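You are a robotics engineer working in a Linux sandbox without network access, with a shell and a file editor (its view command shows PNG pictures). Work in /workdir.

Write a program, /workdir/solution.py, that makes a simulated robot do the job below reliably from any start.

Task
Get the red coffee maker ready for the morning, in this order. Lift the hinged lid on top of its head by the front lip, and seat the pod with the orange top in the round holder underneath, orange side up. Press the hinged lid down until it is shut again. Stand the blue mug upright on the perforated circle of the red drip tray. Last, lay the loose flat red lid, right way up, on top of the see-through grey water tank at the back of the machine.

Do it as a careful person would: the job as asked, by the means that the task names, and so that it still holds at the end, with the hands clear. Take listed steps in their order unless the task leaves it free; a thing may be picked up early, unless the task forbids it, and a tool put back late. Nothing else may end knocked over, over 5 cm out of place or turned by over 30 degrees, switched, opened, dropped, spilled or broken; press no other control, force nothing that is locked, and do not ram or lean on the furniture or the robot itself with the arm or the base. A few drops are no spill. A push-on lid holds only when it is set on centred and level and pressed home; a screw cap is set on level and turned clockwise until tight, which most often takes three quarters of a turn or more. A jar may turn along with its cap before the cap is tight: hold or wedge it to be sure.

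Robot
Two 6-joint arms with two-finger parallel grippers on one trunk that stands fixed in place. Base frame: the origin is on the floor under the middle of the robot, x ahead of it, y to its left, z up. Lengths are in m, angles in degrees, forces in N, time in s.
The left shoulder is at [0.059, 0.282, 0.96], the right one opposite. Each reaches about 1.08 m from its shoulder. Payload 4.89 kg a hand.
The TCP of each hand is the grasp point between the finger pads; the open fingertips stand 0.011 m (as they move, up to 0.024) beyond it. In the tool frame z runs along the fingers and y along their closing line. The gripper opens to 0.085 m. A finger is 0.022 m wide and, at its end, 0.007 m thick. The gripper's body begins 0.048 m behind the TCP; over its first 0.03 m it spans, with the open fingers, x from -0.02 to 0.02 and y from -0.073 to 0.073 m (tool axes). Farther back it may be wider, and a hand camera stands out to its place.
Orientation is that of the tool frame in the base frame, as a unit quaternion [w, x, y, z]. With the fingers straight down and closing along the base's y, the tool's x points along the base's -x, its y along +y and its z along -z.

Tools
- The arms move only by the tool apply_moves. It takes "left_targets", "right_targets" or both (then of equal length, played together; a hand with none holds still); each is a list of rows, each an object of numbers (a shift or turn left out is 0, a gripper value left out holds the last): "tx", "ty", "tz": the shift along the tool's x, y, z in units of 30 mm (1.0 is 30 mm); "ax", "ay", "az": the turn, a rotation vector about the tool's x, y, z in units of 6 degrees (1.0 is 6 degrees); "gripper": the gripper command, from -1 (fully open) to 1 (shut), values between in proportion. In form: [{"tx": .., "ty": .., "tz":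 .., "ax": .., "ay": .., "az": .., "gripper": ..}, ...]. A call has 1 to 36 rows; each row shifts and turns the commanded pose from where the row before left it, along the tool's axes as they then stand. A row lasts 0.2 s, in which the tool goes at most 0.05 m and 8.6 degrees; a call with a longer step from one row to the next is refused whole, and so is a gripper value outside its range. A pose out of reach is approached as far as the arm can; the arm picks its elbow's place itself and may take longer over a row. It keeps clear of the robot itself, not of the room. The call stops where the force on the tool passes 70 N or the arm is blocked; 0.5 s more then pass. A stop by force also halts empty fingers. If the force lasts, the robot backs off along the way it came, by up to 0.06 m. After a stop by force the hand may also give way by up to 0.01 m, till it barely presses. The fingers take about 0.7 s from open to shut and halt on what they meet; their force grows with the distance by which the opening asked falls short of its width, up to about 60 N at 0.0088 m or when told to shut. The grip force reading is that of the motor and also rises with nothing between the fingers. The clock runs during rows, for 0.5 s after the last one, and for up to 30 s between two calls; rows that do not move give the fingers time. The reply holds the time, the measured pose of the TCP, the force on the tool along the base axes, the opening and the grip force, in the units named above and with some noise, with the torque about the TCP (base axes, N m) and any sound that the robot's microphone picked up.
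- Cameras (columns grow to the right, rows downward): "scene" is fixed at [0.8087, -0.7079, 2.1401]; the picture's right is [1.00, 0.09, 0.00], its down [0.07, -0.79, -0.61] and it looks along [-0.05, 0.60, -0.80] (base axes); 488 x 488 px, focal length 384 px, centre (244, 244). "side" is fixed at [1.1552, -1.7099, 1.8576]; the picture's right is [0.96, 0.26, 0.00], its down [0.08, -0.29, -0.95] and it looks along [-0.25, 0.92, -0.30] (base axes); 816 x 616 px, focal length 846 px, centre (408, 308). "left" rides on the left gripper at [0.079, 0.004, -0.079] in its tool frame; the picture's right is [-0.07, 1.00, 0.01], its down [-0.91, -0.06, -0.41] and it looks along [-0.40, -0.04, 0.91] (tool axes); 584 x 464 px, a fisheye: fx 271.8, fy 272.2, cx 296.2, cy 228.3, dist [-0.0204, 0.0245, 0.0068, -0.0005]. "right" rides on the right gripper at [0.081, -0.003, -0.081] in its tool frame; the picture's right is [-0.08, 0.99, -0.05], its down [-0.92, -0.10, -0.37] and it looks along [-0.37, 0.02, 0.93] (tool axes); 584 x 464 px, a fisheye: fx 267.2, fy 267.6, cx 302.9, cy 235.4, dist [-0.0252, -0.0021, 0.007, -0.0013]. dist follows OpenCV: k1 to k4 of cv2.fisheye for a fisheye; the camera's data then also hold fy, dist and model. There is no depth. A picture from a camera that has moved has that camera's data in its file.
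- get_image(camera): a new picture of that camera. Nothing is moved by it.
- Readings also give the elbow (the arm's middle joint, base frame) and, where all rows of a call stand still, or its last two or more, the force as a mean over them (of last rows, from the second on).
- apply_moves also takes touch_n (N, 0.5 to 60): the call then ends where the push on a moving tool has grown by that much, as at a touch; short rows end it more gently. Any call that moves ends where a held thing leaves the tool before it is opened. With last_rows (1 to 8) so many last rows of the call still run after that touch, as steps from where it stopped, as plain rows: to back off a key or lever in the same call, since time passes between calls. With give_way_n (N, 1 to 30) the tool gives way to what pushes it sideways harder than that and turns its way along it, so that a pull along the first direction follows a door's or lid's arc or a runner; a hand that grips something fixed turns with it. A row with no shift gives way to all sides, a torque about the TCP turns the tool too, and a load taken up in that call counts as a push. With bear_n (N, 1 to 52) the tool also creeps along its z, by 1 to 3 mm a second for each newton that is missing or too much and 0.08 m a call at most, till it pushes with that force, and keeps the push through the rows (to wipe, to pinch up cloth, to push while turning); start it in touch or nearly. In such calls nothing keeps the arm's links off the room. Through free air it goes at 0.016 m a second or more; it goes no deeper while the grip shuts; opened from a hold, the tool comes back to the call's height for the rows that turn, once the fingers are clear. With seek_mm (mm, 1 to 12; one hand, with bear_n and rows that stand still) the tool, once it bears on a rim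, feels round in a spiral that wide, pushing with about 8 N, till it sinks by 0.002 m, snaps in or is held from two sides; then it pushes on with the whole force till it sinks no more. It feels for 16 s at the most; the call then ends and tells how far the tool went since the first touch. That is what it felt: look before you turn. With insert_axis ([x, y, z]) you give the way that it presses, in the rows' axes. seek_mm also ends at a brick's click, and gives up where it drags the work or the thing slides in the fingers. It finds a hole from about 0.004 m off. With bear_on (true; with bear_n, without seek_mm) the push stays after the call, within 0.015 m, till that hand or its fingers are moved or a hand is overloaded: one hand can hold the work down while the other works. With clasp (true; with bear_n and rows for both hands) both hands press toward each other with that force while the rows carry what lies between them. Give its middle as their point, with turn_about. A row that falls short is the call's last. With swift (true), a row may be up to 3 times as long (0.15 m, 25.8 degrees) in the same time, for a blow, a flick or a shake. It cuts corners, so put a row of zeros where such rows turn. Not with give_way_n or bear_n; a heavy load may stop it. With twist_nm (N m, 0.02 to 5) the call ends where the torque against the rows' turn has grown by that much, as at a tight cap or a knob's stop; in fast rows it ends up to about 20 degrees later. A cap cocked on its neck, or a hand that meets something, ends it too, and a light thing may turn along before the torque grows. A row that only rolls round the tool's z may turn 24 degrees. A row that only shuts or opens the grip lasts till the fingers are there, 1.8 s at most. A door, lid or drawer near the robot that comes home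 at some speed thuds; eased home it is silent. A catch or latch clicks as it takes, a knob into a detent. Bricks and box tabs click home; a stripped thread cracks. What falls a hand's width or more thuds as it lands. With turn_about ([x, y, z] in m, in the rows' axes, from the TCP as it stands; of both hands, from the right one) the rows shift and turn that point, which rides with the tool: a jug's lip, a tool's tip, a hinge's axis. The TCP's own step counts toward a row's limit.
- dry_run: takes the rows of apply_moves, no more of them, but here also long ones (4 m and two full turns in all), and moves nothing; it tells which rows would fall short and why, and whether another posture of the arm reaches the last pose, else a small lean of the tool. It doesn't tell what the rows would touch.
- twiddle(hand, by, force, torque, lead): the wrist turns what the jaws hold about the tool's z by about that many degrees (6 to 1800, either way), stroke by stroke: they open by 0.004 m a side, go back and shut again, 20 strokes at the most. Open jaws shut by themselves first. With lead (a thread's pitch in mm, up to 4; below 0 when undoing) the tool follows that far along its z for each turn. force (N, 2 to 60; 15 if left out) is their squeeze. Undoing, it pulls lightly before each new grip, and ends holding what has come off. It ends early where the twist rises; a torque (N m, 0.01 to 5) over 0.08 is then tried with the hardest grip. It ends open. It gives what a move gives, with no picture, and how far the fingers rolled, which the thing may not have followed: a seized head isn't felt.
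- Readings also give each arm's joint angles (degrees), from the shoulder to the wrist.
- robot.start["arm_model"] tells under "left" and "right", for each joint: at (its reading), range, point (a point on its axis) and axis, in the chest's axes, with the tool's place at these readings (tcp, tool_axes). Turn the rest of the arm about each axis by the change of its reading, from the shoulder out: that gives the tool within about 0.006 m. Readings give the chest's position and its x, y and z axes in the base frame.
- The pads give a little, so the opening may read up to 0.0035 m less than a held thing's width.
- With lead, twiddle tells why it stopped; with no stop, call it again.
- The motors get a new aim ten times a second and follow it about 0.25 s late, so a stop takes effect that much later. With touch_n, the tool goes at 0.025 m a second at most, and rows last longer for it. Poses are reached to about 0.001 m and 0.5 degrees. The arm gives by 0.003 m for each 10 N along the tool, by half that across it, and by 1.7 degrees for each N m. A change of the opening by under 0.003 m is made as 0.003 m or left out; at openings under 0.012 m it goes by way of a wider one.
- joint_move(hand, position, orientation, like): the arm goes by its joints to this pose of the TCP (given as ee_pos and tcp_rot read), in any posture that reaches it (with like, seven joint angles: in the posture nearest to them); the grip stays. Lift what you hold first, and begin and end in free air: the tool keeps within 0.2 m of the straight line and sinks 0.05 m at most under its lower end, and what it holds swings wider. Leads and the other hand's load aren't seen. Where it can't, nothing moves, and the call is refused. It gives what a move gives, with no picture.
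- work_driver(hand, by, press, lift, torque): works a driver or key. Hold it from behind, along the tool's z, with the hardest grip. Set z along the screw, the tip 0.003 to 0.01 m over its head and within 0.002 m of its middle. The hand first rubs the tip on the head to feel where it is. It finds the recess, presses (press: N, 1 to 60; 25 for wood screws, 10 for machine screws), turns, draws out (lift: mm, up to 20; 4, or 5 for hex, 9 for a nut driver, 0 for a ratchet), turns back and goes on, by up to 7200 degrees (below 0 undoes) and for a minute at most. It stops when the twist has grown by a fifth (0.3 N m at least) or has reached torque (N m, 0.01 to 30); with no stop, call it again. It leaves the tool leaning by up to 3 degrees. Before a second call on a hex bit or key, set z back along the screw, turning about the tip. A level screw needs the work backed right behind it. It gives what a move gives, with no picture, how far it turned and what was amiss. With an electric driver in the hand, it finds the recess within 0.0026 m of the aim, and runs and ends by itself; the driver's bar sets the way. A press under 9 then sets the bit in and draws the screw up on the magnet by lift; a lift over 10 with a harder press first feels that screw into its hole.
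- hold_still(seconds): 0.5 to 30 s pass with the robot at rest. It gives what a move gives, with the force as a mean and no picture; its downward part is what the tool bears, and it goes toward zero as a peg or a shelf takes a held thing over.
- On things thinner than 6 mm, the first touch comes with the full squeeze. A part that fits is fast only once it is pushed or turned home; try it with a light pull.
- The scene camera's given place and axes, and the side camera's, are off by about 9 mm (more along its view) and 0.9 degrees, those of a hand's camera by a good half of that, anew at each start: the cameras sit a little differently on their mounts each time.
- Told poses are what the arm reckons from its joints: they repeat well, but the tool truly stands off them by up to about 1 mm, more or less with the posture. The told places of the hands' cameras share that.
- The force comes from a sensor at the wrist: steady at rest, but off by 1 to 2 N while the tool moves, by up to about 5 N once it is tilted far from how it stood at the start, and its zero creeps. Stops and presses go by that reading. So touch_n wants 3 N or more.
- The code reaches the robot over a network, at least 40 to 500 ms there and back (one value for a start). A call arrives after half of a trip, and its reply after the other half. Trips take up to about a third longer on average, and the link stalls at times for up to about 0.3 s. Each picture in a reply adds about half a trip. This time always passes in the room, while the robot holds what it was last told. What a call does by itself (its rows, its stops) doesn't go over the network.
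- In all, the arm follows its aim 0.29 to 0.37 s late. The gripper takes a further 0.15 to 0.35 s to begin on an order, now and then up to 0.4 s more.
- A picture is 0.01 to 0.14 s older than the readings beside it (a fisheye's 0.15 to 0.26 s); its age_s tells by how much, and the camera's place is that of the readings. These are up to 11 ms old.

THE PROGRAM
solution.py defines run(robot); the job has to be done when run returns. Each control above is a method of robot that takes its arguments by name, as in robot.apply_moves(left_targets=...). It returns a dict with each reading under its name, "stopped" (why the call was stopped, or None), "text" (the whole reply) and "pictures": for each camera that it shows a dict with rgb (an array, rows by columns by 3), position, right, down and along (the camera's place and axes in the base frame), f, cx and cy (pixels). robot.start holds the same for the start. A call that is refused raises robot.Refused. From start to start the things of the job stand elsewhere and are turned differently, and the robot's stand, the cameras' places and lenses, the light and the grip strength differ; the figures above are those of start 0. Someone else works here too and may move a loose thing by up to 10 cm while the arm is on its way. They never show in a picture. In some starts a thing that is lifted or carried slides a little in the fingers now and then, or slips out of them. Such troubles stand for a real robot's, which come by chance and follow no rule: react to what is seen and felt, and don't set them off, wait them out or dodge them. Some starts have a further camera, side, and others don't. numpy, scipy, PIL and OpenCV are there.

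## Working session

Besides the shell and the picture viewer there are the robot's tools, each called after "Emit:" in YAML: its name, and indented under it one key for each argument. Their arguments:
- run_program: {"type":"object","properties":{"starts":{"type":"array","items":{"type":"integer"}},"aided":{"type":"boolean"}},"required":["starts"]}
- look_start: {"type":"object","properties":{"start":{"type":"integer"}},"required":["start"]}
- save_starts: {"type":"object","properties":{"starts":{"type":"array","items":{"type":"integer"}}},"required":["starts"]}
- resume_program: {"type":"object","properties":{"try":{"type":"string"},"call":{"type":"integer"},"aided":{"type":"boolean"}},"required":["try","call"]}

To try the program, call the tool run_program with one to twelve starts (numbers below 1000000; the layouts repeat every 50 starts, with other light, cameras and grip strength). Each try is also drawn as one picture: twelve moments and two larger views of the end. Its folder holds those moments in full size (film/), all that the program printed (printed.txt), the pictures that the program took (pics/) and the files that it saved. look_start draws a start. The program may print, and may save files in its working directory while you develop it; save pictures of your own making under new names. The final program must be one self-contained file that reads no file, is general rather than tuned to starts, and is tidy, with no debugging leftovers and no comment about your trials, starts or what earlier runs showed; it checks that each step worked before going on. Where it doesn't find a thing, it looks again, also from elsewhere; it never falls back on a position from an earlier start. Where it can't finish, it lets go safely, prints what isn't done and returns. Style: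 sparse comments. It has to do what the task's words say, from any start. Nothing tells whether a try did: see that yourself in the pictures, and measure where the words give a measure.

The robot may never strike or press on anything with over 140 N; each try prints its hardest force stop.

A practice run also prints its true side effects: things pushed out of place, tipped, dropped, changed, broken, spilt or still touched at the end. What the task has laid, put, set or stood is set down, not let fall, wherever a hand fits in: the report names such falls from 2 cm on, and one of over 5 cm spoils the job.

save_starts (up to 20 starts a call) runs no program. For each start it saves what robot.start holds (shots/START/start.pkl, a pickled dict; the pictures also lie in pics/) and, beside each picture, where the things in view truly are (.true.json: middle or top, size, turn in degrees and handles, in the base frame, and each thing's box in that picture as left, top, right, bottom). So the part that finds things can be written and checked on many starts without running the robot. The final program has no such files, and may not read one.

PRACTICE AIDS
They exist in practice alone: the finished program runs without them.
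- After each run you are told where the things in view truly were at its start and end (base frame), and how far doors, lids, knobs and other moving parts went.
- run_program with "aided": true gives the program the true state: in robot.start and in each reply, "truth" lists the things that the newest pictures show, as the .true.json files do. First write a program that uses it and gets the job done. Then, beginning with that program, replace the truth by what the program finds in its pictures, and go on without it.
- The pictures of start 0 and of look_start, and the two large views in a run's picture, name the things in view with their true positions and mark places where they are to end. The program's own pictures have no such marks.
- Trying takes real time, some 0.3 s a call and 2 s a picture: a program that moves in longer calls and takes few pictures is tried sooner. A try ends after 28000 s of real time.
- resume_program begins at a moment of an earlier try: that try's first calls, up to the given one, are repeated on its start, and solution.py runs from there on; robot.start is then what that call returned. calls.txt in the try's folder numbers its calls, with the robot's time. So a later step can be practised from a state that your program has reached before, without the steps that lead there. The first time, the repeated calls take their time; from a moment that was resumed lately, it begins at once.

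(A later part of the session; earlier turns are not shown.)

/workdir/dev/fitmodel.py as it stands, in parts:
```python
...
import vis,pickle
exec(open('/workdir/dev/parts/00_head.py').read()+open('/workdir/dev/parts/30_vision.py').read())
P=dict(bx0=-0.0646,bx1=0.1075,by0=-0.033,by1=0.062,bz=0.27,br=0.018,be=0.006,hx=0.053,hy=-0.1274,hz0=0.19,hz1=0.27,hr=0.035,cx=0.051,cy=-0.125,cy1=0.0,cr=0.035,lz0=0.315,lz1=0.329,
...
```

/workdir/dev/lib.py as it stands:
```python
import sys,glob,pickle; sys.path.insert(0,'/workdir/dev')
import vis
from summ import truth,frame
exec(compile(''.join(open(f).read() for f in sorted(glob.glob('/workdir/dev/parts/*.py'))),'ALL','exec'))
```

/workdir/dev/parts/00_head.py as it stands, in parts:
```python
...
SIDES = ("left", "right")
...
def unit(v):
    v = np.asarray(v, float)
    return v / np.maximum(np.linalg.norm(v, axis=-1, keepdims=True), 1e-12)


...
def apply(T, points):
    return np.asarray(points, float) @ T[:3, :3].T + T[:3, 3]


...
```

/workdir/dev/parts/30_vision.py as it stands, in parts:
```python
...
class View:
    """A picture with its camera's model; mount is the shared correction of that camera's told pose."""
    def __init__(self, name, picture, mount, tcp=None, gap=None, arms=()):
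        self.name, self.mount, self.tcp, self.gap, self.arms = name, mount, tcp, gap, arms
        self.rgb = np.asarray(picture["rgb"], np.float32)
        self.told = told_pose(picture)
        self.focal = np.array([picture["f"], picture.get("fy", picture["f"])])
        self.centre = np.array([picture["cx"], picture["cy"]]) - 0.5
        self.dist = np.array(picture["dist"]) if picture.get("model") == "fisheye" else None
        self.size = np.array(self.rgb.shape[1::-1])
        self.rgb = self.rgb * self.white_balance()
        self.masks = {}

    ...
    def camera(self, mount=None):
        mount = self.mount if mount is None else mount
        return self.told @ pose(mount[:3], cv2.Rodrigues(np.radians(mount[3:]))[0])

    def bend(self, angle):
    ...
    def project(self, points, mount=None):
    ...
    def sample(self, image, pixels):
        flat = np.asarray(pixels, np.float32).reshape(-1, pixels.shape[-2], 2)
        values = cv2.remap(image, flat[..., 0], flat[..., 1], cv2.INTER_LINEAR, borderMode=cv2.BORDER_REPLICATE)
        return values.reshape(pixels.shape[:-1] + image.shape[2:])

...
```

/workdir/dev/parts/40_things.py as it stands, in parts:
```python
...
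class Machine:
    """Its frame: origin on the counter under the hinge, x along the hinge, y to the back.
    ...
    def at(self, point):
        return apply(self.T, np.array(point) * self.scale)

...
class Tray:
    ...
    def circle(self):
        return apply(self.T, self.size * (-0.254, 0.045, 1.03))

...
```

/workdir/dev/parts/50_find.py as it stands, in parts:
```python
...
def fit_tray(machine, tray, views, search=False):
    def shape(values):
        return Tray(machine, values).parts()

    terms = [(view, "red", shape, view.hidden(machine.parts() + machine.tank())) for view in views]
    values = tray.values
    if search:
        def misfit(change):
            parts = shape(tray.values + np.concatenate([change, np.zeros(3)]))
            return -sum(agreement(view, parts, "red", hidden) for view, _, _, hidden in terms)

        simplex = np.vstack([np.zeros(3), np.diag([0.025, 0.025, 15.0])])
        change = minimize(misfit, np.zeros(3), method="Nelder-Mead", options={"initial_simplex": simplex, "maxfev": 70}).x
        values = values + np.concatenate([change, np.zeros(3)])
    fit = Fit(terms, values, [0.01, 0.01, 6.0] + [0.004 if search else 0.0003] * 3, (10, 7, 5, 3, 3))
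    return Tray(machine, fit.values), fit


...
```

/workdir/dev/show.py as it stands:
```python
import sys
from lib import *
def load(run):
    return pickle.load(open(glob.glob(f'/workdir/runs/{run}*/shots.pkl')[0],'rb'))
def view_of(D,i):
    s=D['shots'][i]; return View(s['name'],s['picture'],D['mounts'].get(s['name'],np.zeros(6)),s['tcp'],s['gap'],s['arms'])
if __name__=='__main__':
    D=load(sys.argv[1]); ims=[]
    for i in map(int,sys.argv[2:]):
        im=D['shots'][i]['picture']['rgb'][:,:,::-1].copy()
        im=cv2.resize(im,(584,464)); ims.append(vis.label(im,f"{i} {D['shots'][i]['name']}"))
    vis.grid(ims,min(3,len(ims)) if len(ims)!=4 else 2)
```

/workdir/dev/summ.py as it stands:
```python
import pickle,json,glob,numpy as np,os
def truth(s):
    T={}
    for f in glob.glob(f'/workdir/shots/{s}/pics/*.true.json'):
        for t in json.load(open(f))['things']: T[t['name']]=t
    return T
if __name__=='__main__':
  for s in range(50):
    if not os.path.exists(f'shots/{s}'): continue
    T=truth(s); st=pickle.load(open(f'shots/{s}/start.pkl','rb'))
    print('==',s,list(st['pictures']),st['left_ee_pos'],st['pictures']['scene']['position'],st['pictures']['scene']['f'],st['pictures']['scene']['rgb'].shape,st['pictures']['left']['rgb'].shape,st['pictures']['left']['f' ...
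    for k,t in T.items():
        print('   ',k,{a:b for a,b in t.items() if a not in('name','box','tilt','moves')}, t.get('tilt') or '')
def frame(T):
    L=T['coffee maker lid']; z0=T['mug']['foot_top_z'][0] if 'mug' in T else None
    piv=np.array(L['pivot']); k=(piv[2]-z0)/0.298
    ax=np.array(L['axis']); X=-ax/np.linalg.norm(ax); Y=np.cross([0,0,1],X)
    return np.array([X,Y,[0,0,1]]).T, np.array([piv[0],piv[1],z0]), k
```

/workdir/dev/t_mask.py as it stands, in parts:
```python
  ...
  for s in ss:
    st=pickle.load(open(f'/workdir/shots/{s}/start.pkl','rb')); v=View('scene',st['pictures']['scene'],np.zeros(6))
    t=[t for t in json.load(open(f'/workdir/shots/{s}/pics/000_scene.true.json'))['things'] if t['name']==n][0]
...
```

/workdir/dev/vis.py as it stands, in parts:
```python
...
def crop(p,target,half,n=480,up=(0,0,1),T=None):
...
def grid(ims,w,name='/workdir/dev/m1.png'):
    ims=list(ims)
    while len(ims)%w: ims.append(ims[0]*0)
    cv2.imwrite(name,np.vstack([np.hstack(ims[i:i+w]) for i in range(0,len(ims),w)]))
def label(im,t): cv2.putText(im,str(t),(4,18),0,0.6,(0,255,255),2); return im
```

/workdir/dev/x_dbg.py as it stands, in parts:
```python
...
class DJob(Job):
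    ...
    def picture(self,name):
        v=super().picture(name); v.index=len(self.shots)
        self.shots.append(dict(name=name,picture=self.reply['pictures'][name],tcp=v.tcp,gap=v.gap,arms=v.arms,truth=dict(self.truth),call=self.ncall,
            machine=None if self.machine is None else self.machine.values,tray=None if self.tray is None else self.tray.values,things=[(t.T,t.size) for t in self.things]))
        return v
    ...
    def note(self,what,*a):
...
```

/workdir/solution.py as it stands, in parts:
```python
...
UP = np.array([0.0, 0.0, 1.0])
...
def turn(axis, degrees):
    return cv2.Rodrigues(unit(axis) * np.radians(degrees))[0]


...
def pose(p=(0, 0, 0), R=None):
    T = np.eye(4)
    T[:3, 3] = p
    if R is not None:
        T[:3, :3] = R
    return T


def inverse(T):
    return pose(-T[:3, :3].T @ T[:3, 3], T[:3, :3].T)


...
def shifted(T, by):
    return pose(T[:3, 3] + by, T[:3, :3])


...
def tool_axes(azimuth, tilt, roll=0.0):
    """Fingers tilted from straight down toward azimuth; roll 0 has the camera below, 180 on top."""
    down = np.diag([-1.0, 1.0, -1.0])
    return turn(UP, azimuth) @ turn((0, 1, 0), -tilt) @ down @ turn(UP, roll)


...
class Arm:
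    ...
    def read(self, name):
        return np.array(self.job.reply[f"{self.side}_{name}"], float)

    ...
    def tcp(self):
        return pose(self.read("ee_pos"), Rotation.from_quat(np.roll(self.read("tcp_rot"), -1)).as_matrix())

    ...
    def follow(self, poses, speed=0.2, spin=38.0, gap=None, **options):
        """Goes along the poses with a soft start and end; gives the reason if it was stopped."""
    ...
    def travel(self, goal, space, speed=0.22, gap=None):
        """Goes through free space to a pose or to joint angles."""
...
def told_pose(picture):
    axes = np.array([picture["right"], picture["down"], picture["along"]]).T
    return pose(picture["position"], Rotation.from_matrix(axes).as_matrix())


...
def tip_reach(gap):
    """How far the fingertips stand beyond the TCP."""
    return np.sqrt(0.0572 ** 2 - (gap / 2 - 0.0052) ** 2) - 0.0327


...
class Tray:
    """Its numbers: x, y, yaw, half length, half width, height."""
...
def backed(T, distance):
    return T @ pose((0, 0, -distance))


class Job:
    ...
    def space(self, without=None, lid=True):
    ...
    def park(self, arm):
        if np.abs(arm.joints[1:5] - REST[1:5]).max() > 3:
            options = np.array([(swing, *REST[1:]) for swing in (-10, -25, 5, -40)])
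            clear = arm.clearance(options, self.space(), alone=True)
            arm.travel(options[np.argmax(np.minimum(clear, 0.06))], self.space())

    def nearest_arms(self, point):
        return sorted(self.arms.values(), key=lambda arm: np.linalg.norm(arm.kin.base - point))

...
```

View /workdir/runs/008_start3/film.png

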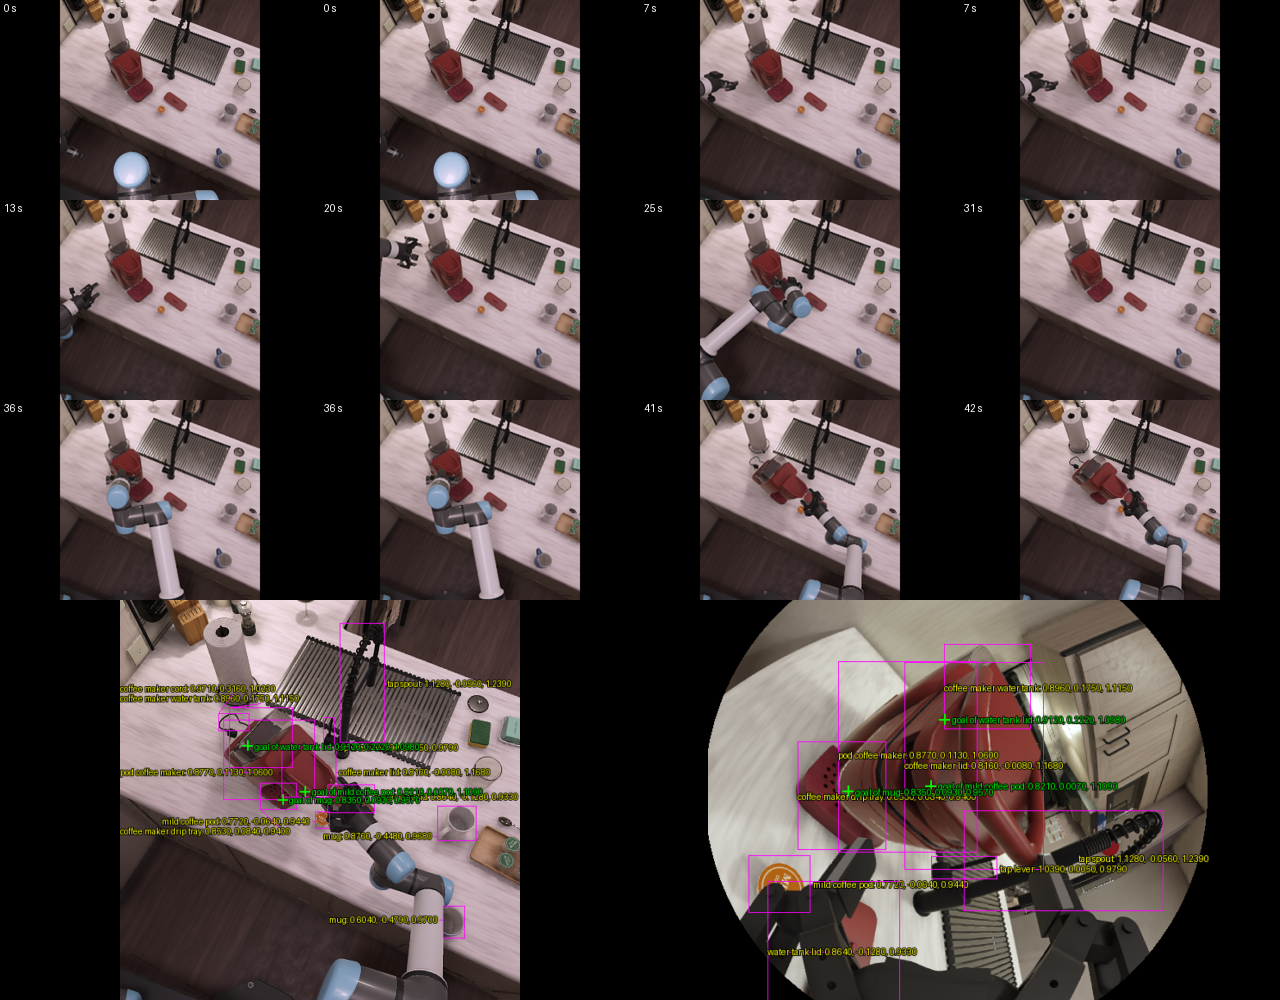

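```bash
cd /workdir/dev; cat > t2.py <<'E'
from show import *
ims=[]
for run,idx in (('008_start1/',(2,4,5,8)),('008_start5',(2,4,5,8))):
    D=load(run.rstrip('/')) if run[-1]!='/' else pickle.load(open(f'/workdir/runs/{run}shots.pkl','rb'))
    m=Machine(D['shots'][8]['machine'])
    for i in idx:
        v=view_of(D,i); im,to=vis.crop(D['shots'][i]['picture'],m.at((0,-0.09,0.315)),0.075,340,T=v.camera()); ims.append(vis.label(im,i))
vis.grid(ims,4)
E
sed -i "s#glob.glob(f'/workdir/runs/{run}\*/shots.pkl')\[0\]#f'/workdir/runs/{run}/shots.pkl'#" show.py; python3 t2.py; grep -h "swept\| in " ../runs/008_start{1,5}/log.txt | cut -c1-100
```

```text
[19 p6 58s] in None [ 0.6 0.5 -0.9]
[20 p6 60s] swept TOUCH [-0.8 -4. -1.3]
[26 p8 74s] in TOUCH [ 0.6 0.2 -1.5]
[26 p8 74s] swept TOUCH [ 0.6 0.2 -1.5]
[32 p10 88s] in None [ 0.2 1.1 -0.5]
[33 p10 94s] swept None [ 1.3 1.1 -0.5]
[39 p12 109s] in None [ 0.9 0.5 -0.8]
[40 p12 115s] swept None [ 1.3 0.5 -0.7]
[46 p14 130s] in None [ 0.2 0.9 -1.1]
[47 p14 135s] swept None [ 1.6 0.5 -0.6]
[53 p16 150s] in None [ 1.2 1.1 -1. ]
[54 p16 156s] swept None [ 1.8 1.2 -1.1]
[18 p6 54s] in None [ 0. 2.7 -1.7]
[19 p6 56s] swept TOUCH [-2.3 0.9 -5. ]
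[25 p8 70s] in None [ 0.3 2.9 -2.4]
[26 p8 75s] swept None [ 0.4 1.8 -1. ]
[32 p10 90s] in None [-0.4 3.6 -2.4]
[33 p10 96s] swept None [ 0.7 2.7 -1.5]
[39 p12 111s] in None [-0.8 2.1 -2.6]
[40 p12 116s] swept None [ 0.4 2. -0.6]
[46 p14 131s] in None [ 0. 2.8 -1.9]
[47 p14 136s] swept None [ 0.2 1.4 -1.4]
[53 p16 151s] in None [-0.4 3.2 -2. ]
[54 p16 156s] swept None [ 0.2 1.7 -1.2]
```

View /workdir/dev/m1.png

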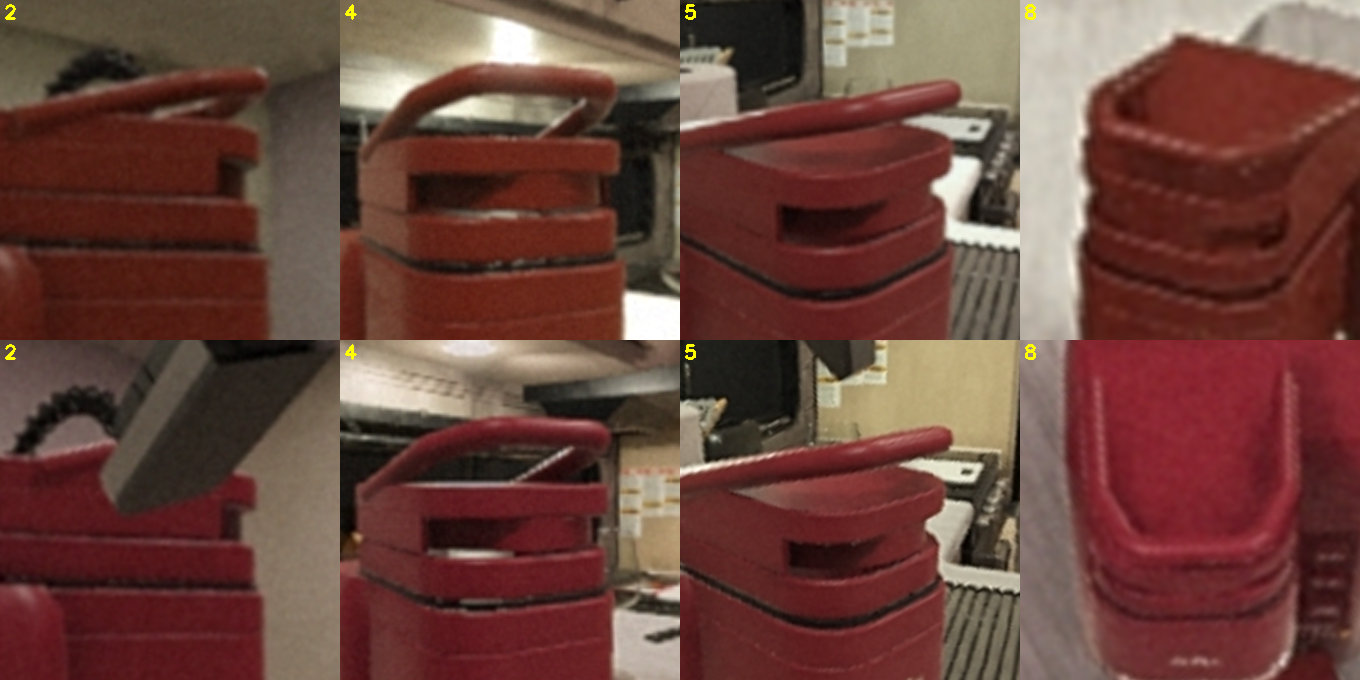

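```bash
cd /workdir/dev; cat > mkexp.py <<'E'
# usage: mkexp.py run shot_index body.py  -> solution.py that restores the job state of that shot and runs body(job)
import sys,pickle,glob,numpy as np
run,i,body=sys.argv[1],int(sys.argv[2]),sys.argv[3]
D=pickle.load(open(f'/workdir/runs/{run}/shots.pkl','rb')); s=D['shots'][i]
st=pickle.load(open(f"/workdir/shots/{int(run.split('start')[1])%50}/start.pkl",'rb'))
src=''.join(open(f).read() for f in sorted(glob.glob('parts/*.py')))+open('x_dbg.py').read().split('def run(robot)')[0]
from lib import *
eyes={}
for x in D['shots']:
    if x['tcp'] is not None: eyes[x['name']]=(inverse(x['tcp'])@told_pose(x['picture'])).tolist()
src+=open(body).read()+f'''
def run(robot):
    robot.start.setdefault('arm_model',{st['arm_model']!r})
    r=robot.apply_moves(left_targets=[{{}}]); robot.start.update({{k:v for k,v in r.items() if k!='pictures'}})
    robot.start['pictures']={{n:dict(position=[0,0,0],right=[1,0,0],down=[0,1,0],along=[0,0,1]) for n in ('left','right','scene')}}
    job=DJob(robot)
    for n,e in {eyes!r}.items(): job.arms[n].eye=np.array(e)
    for n,v in { {k:v.tolist() for k,v in D['mounts'].items()} !r}.items(): job.mounts[n][:]=v
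    job.machine=Machine({s['machine'].tolist()}); job.tray=Tray(job.machine,{s['tray'].tolist()}); job.m0=job.machine.values
    job.main=job.nearest_arms(job.machine.at((0.02,-0.02,0.17)))[0]
    job.things=job.pod,job.mug,job.tank_lid=[kind(job.machine.scale) for kind in (Pod,Mug,TankLid)]
    for t,(T,size) in zip(job.things,{[(None if T is None else T.tolist(),z.tolist()) for T,z in s['things']]}): t.T=None if T is None else np.array(T); t.size=np.array(size)
    try: body(job)
    except Exception: print(traceback.format_exc()[-500:])
    pickle.dump(dict(shots=job.shots,mounts=job.mounts),open('shots.pkl','wb'))
'''
open('/workdir/solution.py','w').write(src)
E
cat > b1.py <<'E'
def body(job):
    arm,m=job.main,job.machine; fork=0.03; k=m.scale
    job.park(arm.other)
    R0=tool_axes(70,90,-90); R=m.T[:3,:3]@turn((-1,0,0),20)@R0
    lift=Machine.BAR_RADIUS*k+0.003-fork/2
    P=pose(m.at(Machine.BAR),R)@pose(-np.array([0,lift*np.sign(R0[2,1]),tip_reach(fork)-0.012]))
    arm.travel(backed(P,0.05),job.space(),gap=fork)
    job.note('in',arm.follow([P],0.025,touch_n=4),arm.force); f0=arm.force
    job.picture('left')
    for i in range(1,17):
        arm.follow([shifted(P,UP*0.001*i)],0.01)
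        job.note('up',i,m.T[:3,:3].T@(arm.force-f0),(arm.tcp[2,3]-P[2,3])*1000)
    job.picture('left'); job.note(str(job.truth['coffee maker lid']))
    arm.follow([P],0.02); arm.follow([backed(P,0.05)],0.05)
E
python3 mkexp.py 008_start1 7 b1.py
```

```text
(no output)
```

Emit:
resume_program:
  try: "008_start1"
  call: 16
  aided: true

```text
start 1: the program ran to its end; ended at 89 s after 24 calls; force stops 0; side effects: none; picture: runs/009_start1/film.png
truly, at the start (base frame, m): coffee maker lid middle [0.8, 0.362, 1.223], turned to -0.0 degrees (shut 0.0, open 80.0); mild coffee pod middle [0.698, 0.029, 0.928], turned -19.0 degrees; pod holder top [0.794, 0.346, 1.16], turned -19.0 degrees; mug middle [0.713, -0.389, 0.952], turned -152.0 degrees; drip tray top [0.786, 0.32, 0.939], turned -14.0 degrees; water tank lid middle [0.88, -0.013, 0.916], turned -114.0 degrees; coffee maker water tank middle [0.873, 0.506, 1.068], turned 161.0 degrees
truly, at the end (base frame, m): coffee maker lid middle [0.801, 0.363, 1.225], turned to 2.4 degrees (shut 0.0, open 80.0); mild coffee pod middle [0.698, 0.029, 0.928], turned -19.0 degrees; mug middle [0.713, -0.389, 0.952], turned -152.0 degrees; drip tray top [0.786, 0.32, 0.939], turned -14.0 degrees; water tank lid middle [0.88, -0.013, 0.916], turned -114.0 degrees; coffee maker water tank middle [0.873, 0.506, 1.068], turned 161.0 degrees; eight ounce brew button middle [0.881, 0.36, 1.066], slid to -0.0 (shut 0.0, open 0.002); six ounce brew button middle [0.881, 0.36, 1.033], slid to -0.0 (shut 0.0, open 0.002); pod coffee maker middle [0.843, 0.418, 1.052], turned -19.0 degrees; coffee maker power button middle [0.881, 0.36, 0.996], slid to -0.0 (shut 0.0, open 0.002); coffee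 maker drip tray middle [0.806, 0.313, 0.922], turned -14.0 degrees; tap spout middle [1.119, 0.203, 1.242], turned to 0.0 degrees (shut 0.0, open -60.0); tap lever middle [1.013, 0.247, 0.965], turned to 0.0 degrees (shut 0.0, open 55.0)
truly, parts that move: coffee maker lid turns from 0 (shut) to 80 (open) degrees: -0 at the start, -0 to 3.9 on the way, 2.4 at the end; eight ounce brew button slides from 0 (shut) to 2 (open) mm: -0 at the start, -0 to -0 on the way, -0 at the end; six ounce brew button slides from 0 (shut) to 2 (open) mm: -0 at the start, -0 to -0 on the way, -0 at the end; coffee maker power button slides from 0 (shut) to 2 (open) mm: -0 at the start, -0 to -0 on the way, -0 at the end; tap lever turns from 0 (shut) to 55 (open) degrees: 0 at the start, 0 to 0 on the way, 0 at the end; tap spout turns from 0 (shut) to -60 (open) degrees: 0 at the start, 0 to 0 on the way, 0 at the end
```

```bash
cd /workdir/runs; cat $(ls -td */ | head -1)log.txt | cut -c1-250
```

```text
[3 p-1 58s] in TOUCH [-0.2 0.3 -1.1]
[5 p0 60s] up 1.0 [ 1.3685 -7.3551 1.8 ] 1.9481
[6 p0 62s] up 2.0 [ -0.2282 -12.2408 2.6 ] 2.6481
[7 p0 63s] up 3.0 [ -1.2854 -14.0854 5.2 ] 4.0481
[8 p0 65s] up 4.0 [ -3.5934 -14.1396 5.9 ] 4.9481
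[9 p0 66s] up 5.0 [ -2.9284 -14.2279 6.1 ] 5.2481
[10 p0 68s] up 6.0 [ -3.1888 -13.4715 4.8 ] 4.9481
[11 p0 70s] up 7.0 [ -2.6726 -11.2844 2.3 ] 5.7481
[12 p0 71s] up 8.0 [-1.589 -8.902 -0.1 ] 6.1481
[13 p0 73s] up 9.0 [ 0.7595 -0.0558 -11.6 ] 6.2481
[14 p0 75s] up 10.0 [ 0.1147 1.2028 -2.2 ] 12.9481
[15 p0 77s] up 11.0 [-0.0713 0.8215 -0.8 ] 11.6481
[16 p0 78s] up 12.0 [ 0.1209 0.5704 -0.8 ] 11.4481
[17 p0 80s] up 13.0 [ 1.3656 -0.5875 -2.8 ] 11.9481
[18 p0 82s] up 14.0 [ 1.3439 1.626 -2.9 ] 14.6481
[19 p0 83s] up 15.0 [-0.2046 1.516 -2.2 ] 15.3481
[20 p0 84s] up 16.0 [ 1.6663 0.9966 -2.9 ] 15.5481
[21 p1 84s] {'name': 'coffee maker lid', 'centre': [0.801, 0.363, 1.227], 'handles': [[0.781, 0.304, 1.261]], 'moves': 'turns', 'axis': [-0.94, 0.33, 0.0], 'pivot': [0.82, 0.417, 1.2], 'now': 3.9, 'shut_open': [0.0, 80.0]}
```

```bash
cd /workdir/dev; cat > t3.py <<'E'
from show import *
ims=[]
for run in ('008_start0','008_start1','008_start2','008_start21'):
    D=load(run)
    vs=[view_of(D,i) for i in range(7) if D['shots'][i]['name']=='left']
    print([v.gap for v in vs],vs[0].size,vs[0].focal,D['mounts']['left'])
    v=vs[0]; h=v.gap/2; tip=tip_reach(v.gap)
    stack=np.array([D['shots'][i]['picture']['rgb'] for i in range(7) if D['shots'][i]['name']=='left'])
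    for img in (stack[2],stack.mean(0)):
      for s in (-1,1):
        P=apply(v.tcp,[(-0.011,s*h,tip-0.0375),(-0.011,s*h,tip),(0.011,s*h,tip),(0.011,s*(h+0.007),tip),(0.011,s*(h+0.007),tip-0.0375)])
        uv=v.project(P); c=np.round(uv[[0,1,2,4]].mean(0)).astype(int)-50
        im=(255*(img[c[1]:c[1]+100,c[0]:c[0]+100,::-1]/255)**0.6).astype('u1'); im=cv2.resize(im,None,fx=3,fy=3,interpolation=cv2.INTER_CUBIC)
        for p in uv: cv2.circle(im,tuple(np.round((p-c)*3+1).astype(int)),2,(0,255,0),-1)
        ims.append(im)
vis.grid(ims,4)
E
python3 t3.py
```

```text
[0.0853, 0.0853, 0.0853, 0.0853] [584 464] [271.8 272.2] [-0.0032 -0.0031  0.0042 -0.4106 -0.0059 -0.0016]
[0.0852, 0.0852, 0.0852, 0.0852] [584 464] [254.2 254.6] [ 0.0074 -0.0002 -0.0048 -0.0848 -0.0357 -0.0353]
[0.0853, 0.0853, 0.0853, 0.0853] [584 464] [274.7 275.1] [ 0.0009 -0.0003 -0.0012  0.2263 -0.0924  0.111 ]
[0.0851, 0.0851, 0.0851, 0.0851] [584 464] [255.5 255.8] [ 0.0023  0.0036  0.0048 -0.4586  0.1172  0.2623]
```

View /workdir/dev/m1.png

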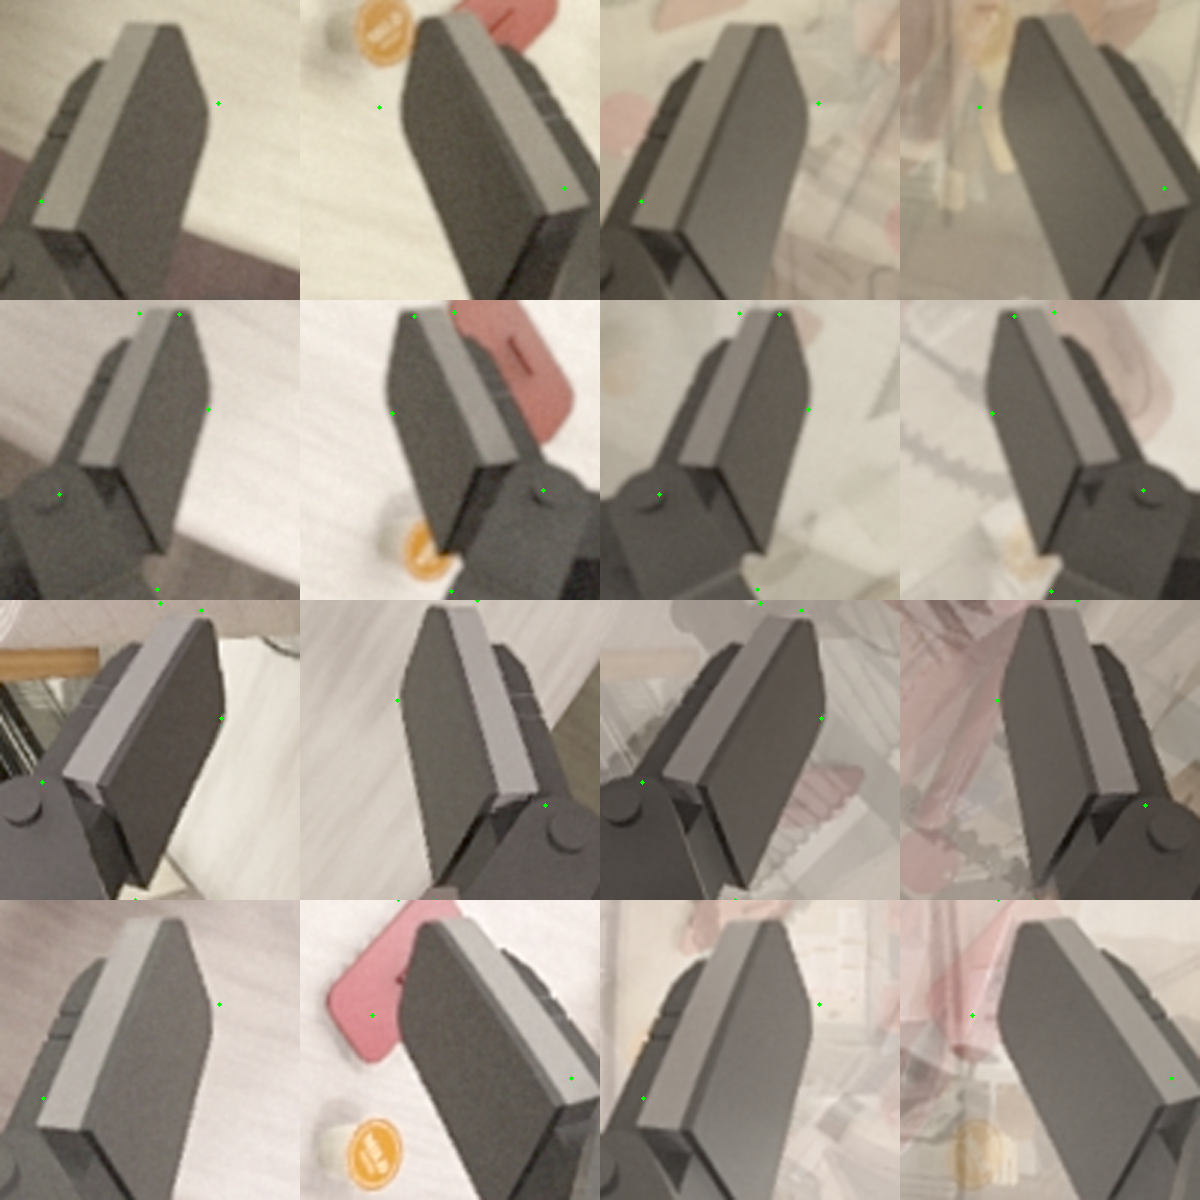

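```bash
cd /workdir/dev; python3 - <<'E'
p='parts/30_vision.py'; s=open(p).read()
s=s.replace('''        return self.told @ pose(mount[:3], cv2.Rodrigues(np.radians(mount[3:]))[0])
''','''        return self.told @ pose(self.pivot + mount[:3], cv2.Rodrigues(np.radians(mount[3:]))[0]) @ pose(-self.pivot)
''')
s=s.replace('''        self.focal = np.array([picture["f"]''','''        self.pivot = np.zeros(3) if tcp is None else apply(inverse(self.told) @ tcp, (0.005, 0, -0.008))
        self.focal = np.array([picture["f"]''')
open(p,'w').write(s)
E
cat > t4.py <<'E'
from show import *
import time
G=dict(dh=0.0,dtip=0.0,rub=0.001,thick=0.007,length=0.0375,near=0.011,far=-0.011)
def pad_edges(gap,G):
    half, tip = gap / 2+G['dh'], tip_reach(gap)+G['dtip']
    root, rubber, back = tip - G['length'], half + G['rub'], half + G['thick']; n,f=G['near'],G['far']
    edges = (((f, half, root + 0.002), (f, half, tip - 0.005), (-1, 0, 0), 12),
             ((-0.007, half, tip), (0.007, half, tip), (0, 0, 1), 8),
             ((n, rubber, root + 0.002), (n, rubber, tip - 0.005), (0, 1, 0), 12),
             ((n, back, root + 0.002), (n, back, tip - 0.012), (0, -1, 0), 10),
             ((n, rubber + 0.001, root), (n, back - 0.001, root), (0, 0, 1), 6),
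             ((-0.008, half, root), (0.009, half, root), (0, 0, 1), 10))
    points = np.vstack([np.linspace(a, b, n) for a, b, _, n in edges])
    along = np.vstack([[unit(np.subtract(b, a))] * n for a, b, _, n in edges])
    lighter = np.vstack([[way] * n for _, _, way, n in edges])
    return [np.vstack([v, v * (1, -1, 1)]) for v in (points, along, lighter)]
def prep(views):
    grey = np.mean([np.log(view.rgb.mean(2) + 12) for view in views], 0)
    return [np.dstack(np.gradient(cv2.GaussianBlur(grey, (0, 0), blur))[::-1]) for blur in (1.5,1.0)]
def scorer(view,G):
    points, along, lighter = pad_edges(view.gap,G)
    at = view.project(apply(view.tcp, points))
    along, lighter = (unit(view.project(apply(view.tcp, points + 1e-4 * v)) - at) for v in (along, lighter))
    normals = unit(lighter - along * (lighter * along).sum(1, keepdims=True))
    def score(slopes,pixels):
        v=np.stack([ndimage.map_coordinates(slopes[...,i],[pixels[...,1],pixels[...,0]],order=1) for i in (0,1)],-1) if pixels.ndim==2 else view.sample(slopes, pixels)
        return np.arcsinh((v * normals).sum(-1) / 0.04).mean(-1)
    return apply(view.tcp,points),score
def seat(views,G=G):
    view=views[0]; view.mount[:]=0; slopes=prep(views); points,score=scorer(view,G)
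    grid = np.mgrid[-12:12.1:0.8, -12:12.1:0.8, -16:16.1:2].reshape(3, -1).T / 1000
    s=score(slopes[0],view.project(points - (grid @ view.told[:3, :3].T)[:, None]))
    t=grid[np.argmax(s)]
    sc=np.array([0.001]*3+[1.0]*3)
    r=minimize(lambda x:-score(slopes[1],view.project(points,x*sc))+0.02*(x[3:]@x[3:]),[*t*1000,0,0,0],method='Powell',options=dict(xtol=0.02,ftol=1e-4,direc=np.eye(6)*0.2))
    view.mount[:]=r.x*sc
    return r.x,-r.fun,slopes[1]
if __name__=='__main__':
    data=[]; t0=time.time()
    for s in range(50):
        st=pickle.load(open(f'/workdir/shots/{s}/start.pkl','rb'))
        for n in SIDES:
            tcp=pose(st[n+'_ee_pos'],Rotation.from_quat(np.roll(st[n+'_tcp_rot'],-1)).as_matrix())
            v=View(n,st['pictures'][n],np.zeros(6),tcp,st[n+'_finger_gap'])
            data.append((v,)+seat([v]))
    X=np.array([d[1] for d in data]); S=np.array([d[2] for d in data]); print(time.time()-t0,X.mean(0),X.std(0),np.abs(X).max(0),np.sort(S)[:10],np.median(S))
    for it in range(3):
        keys=['rub','thick','length','near','far']
        def f(g):
            G2={**G,**dict(zip(keys,g/1000))}; G2['far']=-G2['near']; tot=0
            for v,x,s,sl in data[::2]:
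                p,score=scorer(v,G2); tot+=score(sl,v.project(p))
            return -tot/50
        r=minimize(f,[G[k]*1000 for k in keys],method='Nelder-Mead',options=dict(maxfev=150,initial_simplex=np.array([G[k]*1000 for k in keys])+np.vstack([np.zeros(5),np.eye(5)*0.3])))
        G.update(zip(keys,r.x/1000)); G['far']=-G['near']; print(r.x,r.fun)
        data=[(d[0],)+seat([d[0]],G) for d in data]
        X=np.array([d[1] for d in data]); S=np.array([d[2] for d in data]); print(X.mean(0),X.std(0),np.abs(X).max(0),np.sort(S)[:10],np.median(S))
    ims=[]
    for i in np.argsort(S)[:6]:
        v=data[i][0]; uv=v.project(scorer(v,G)[0]); c=np.round(uv.mean(0)).astype(int)-(150,60)
        im=np.clip(255*(v.rgb[c[1]:c[1]+120,c[0]:c[0]+300,::-1]/255)**0.6,0,255).astype('u1'); im=cv2.resize(im,(600,240),interpolation=cv2.INTER_CUBIC)
        for p in uv: im[tuple(np.clip(np.round((p-c)*2+.5).astype(int),0,(599,239))[::-1])]=(0,255,0)
        ims.append(im)
    vis.grid(ims,2)
E
python3 t4.py
```

```text
17.987022161483765 [ 0.7101  0.9778  0.2145 -0.2172  0.0678 -0.0386] [2.6882 2.6159 5.9844 0.2159 0.2211 0.2658] [ 7.5579 10.8759 16.9081  0.6831  0.5818  0.9557] [1.6593 1.872  1.898  1.9012 1.9063 1.9613 1.9669 1.973  1.9751 2.0017] 2.200768974921978
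[  1.7312   6.938   37.2031  10.4415 -10.7319] -2.3487951222857983
[ 0.7212  0.895   0.2974  0.1087  0.0428 -0.0054] [2.7164 2.6118 6.014  0.2061 0.1906 0.2808] [ 7.4436 10.8965 17.0653  0.6792  0.4586  1.0233] [1.8001 1.9925 2.0468 2.056  2.0572 2.0839 2.0895 2.1011 2.1205 2.1328] 2.346213911838892
[  1.7542   6.9612  37.1289  10.4167 -10.2381] -2.3622338665322404
[ 0.7249  0.869   0.3444  0.0997  0.0351 -0.0037] [2.7174 2.61   6.0156 0.2007 0.1992 0.2733] [ 7.4725 10.7983 17.1371  0.6708  0.4986  0.9554] [1.8086 1.9963 2.049  2.0591 2.0596 2.0863 2.0939 2.1024 2.123  2.1341] 2.3498824207264635
[  1.7661   6.969   37.0719  10.4123 -10.2205] -2.3642180226668263
[ 0.7235  0.8425  0.3809  0.0948  0.0408 -0.0052] [2.717  2.6119 6.0193 0.1958 0.1972 0.2714] [ 7.4745 10.7901 17.1527  0.672   0.4799  0.9916] [1.8144 1.9983 2.0509 2.0614 2.0626 2.0874 2.097  2.1033 2.1243 2.1343] 2.352683575759409
```

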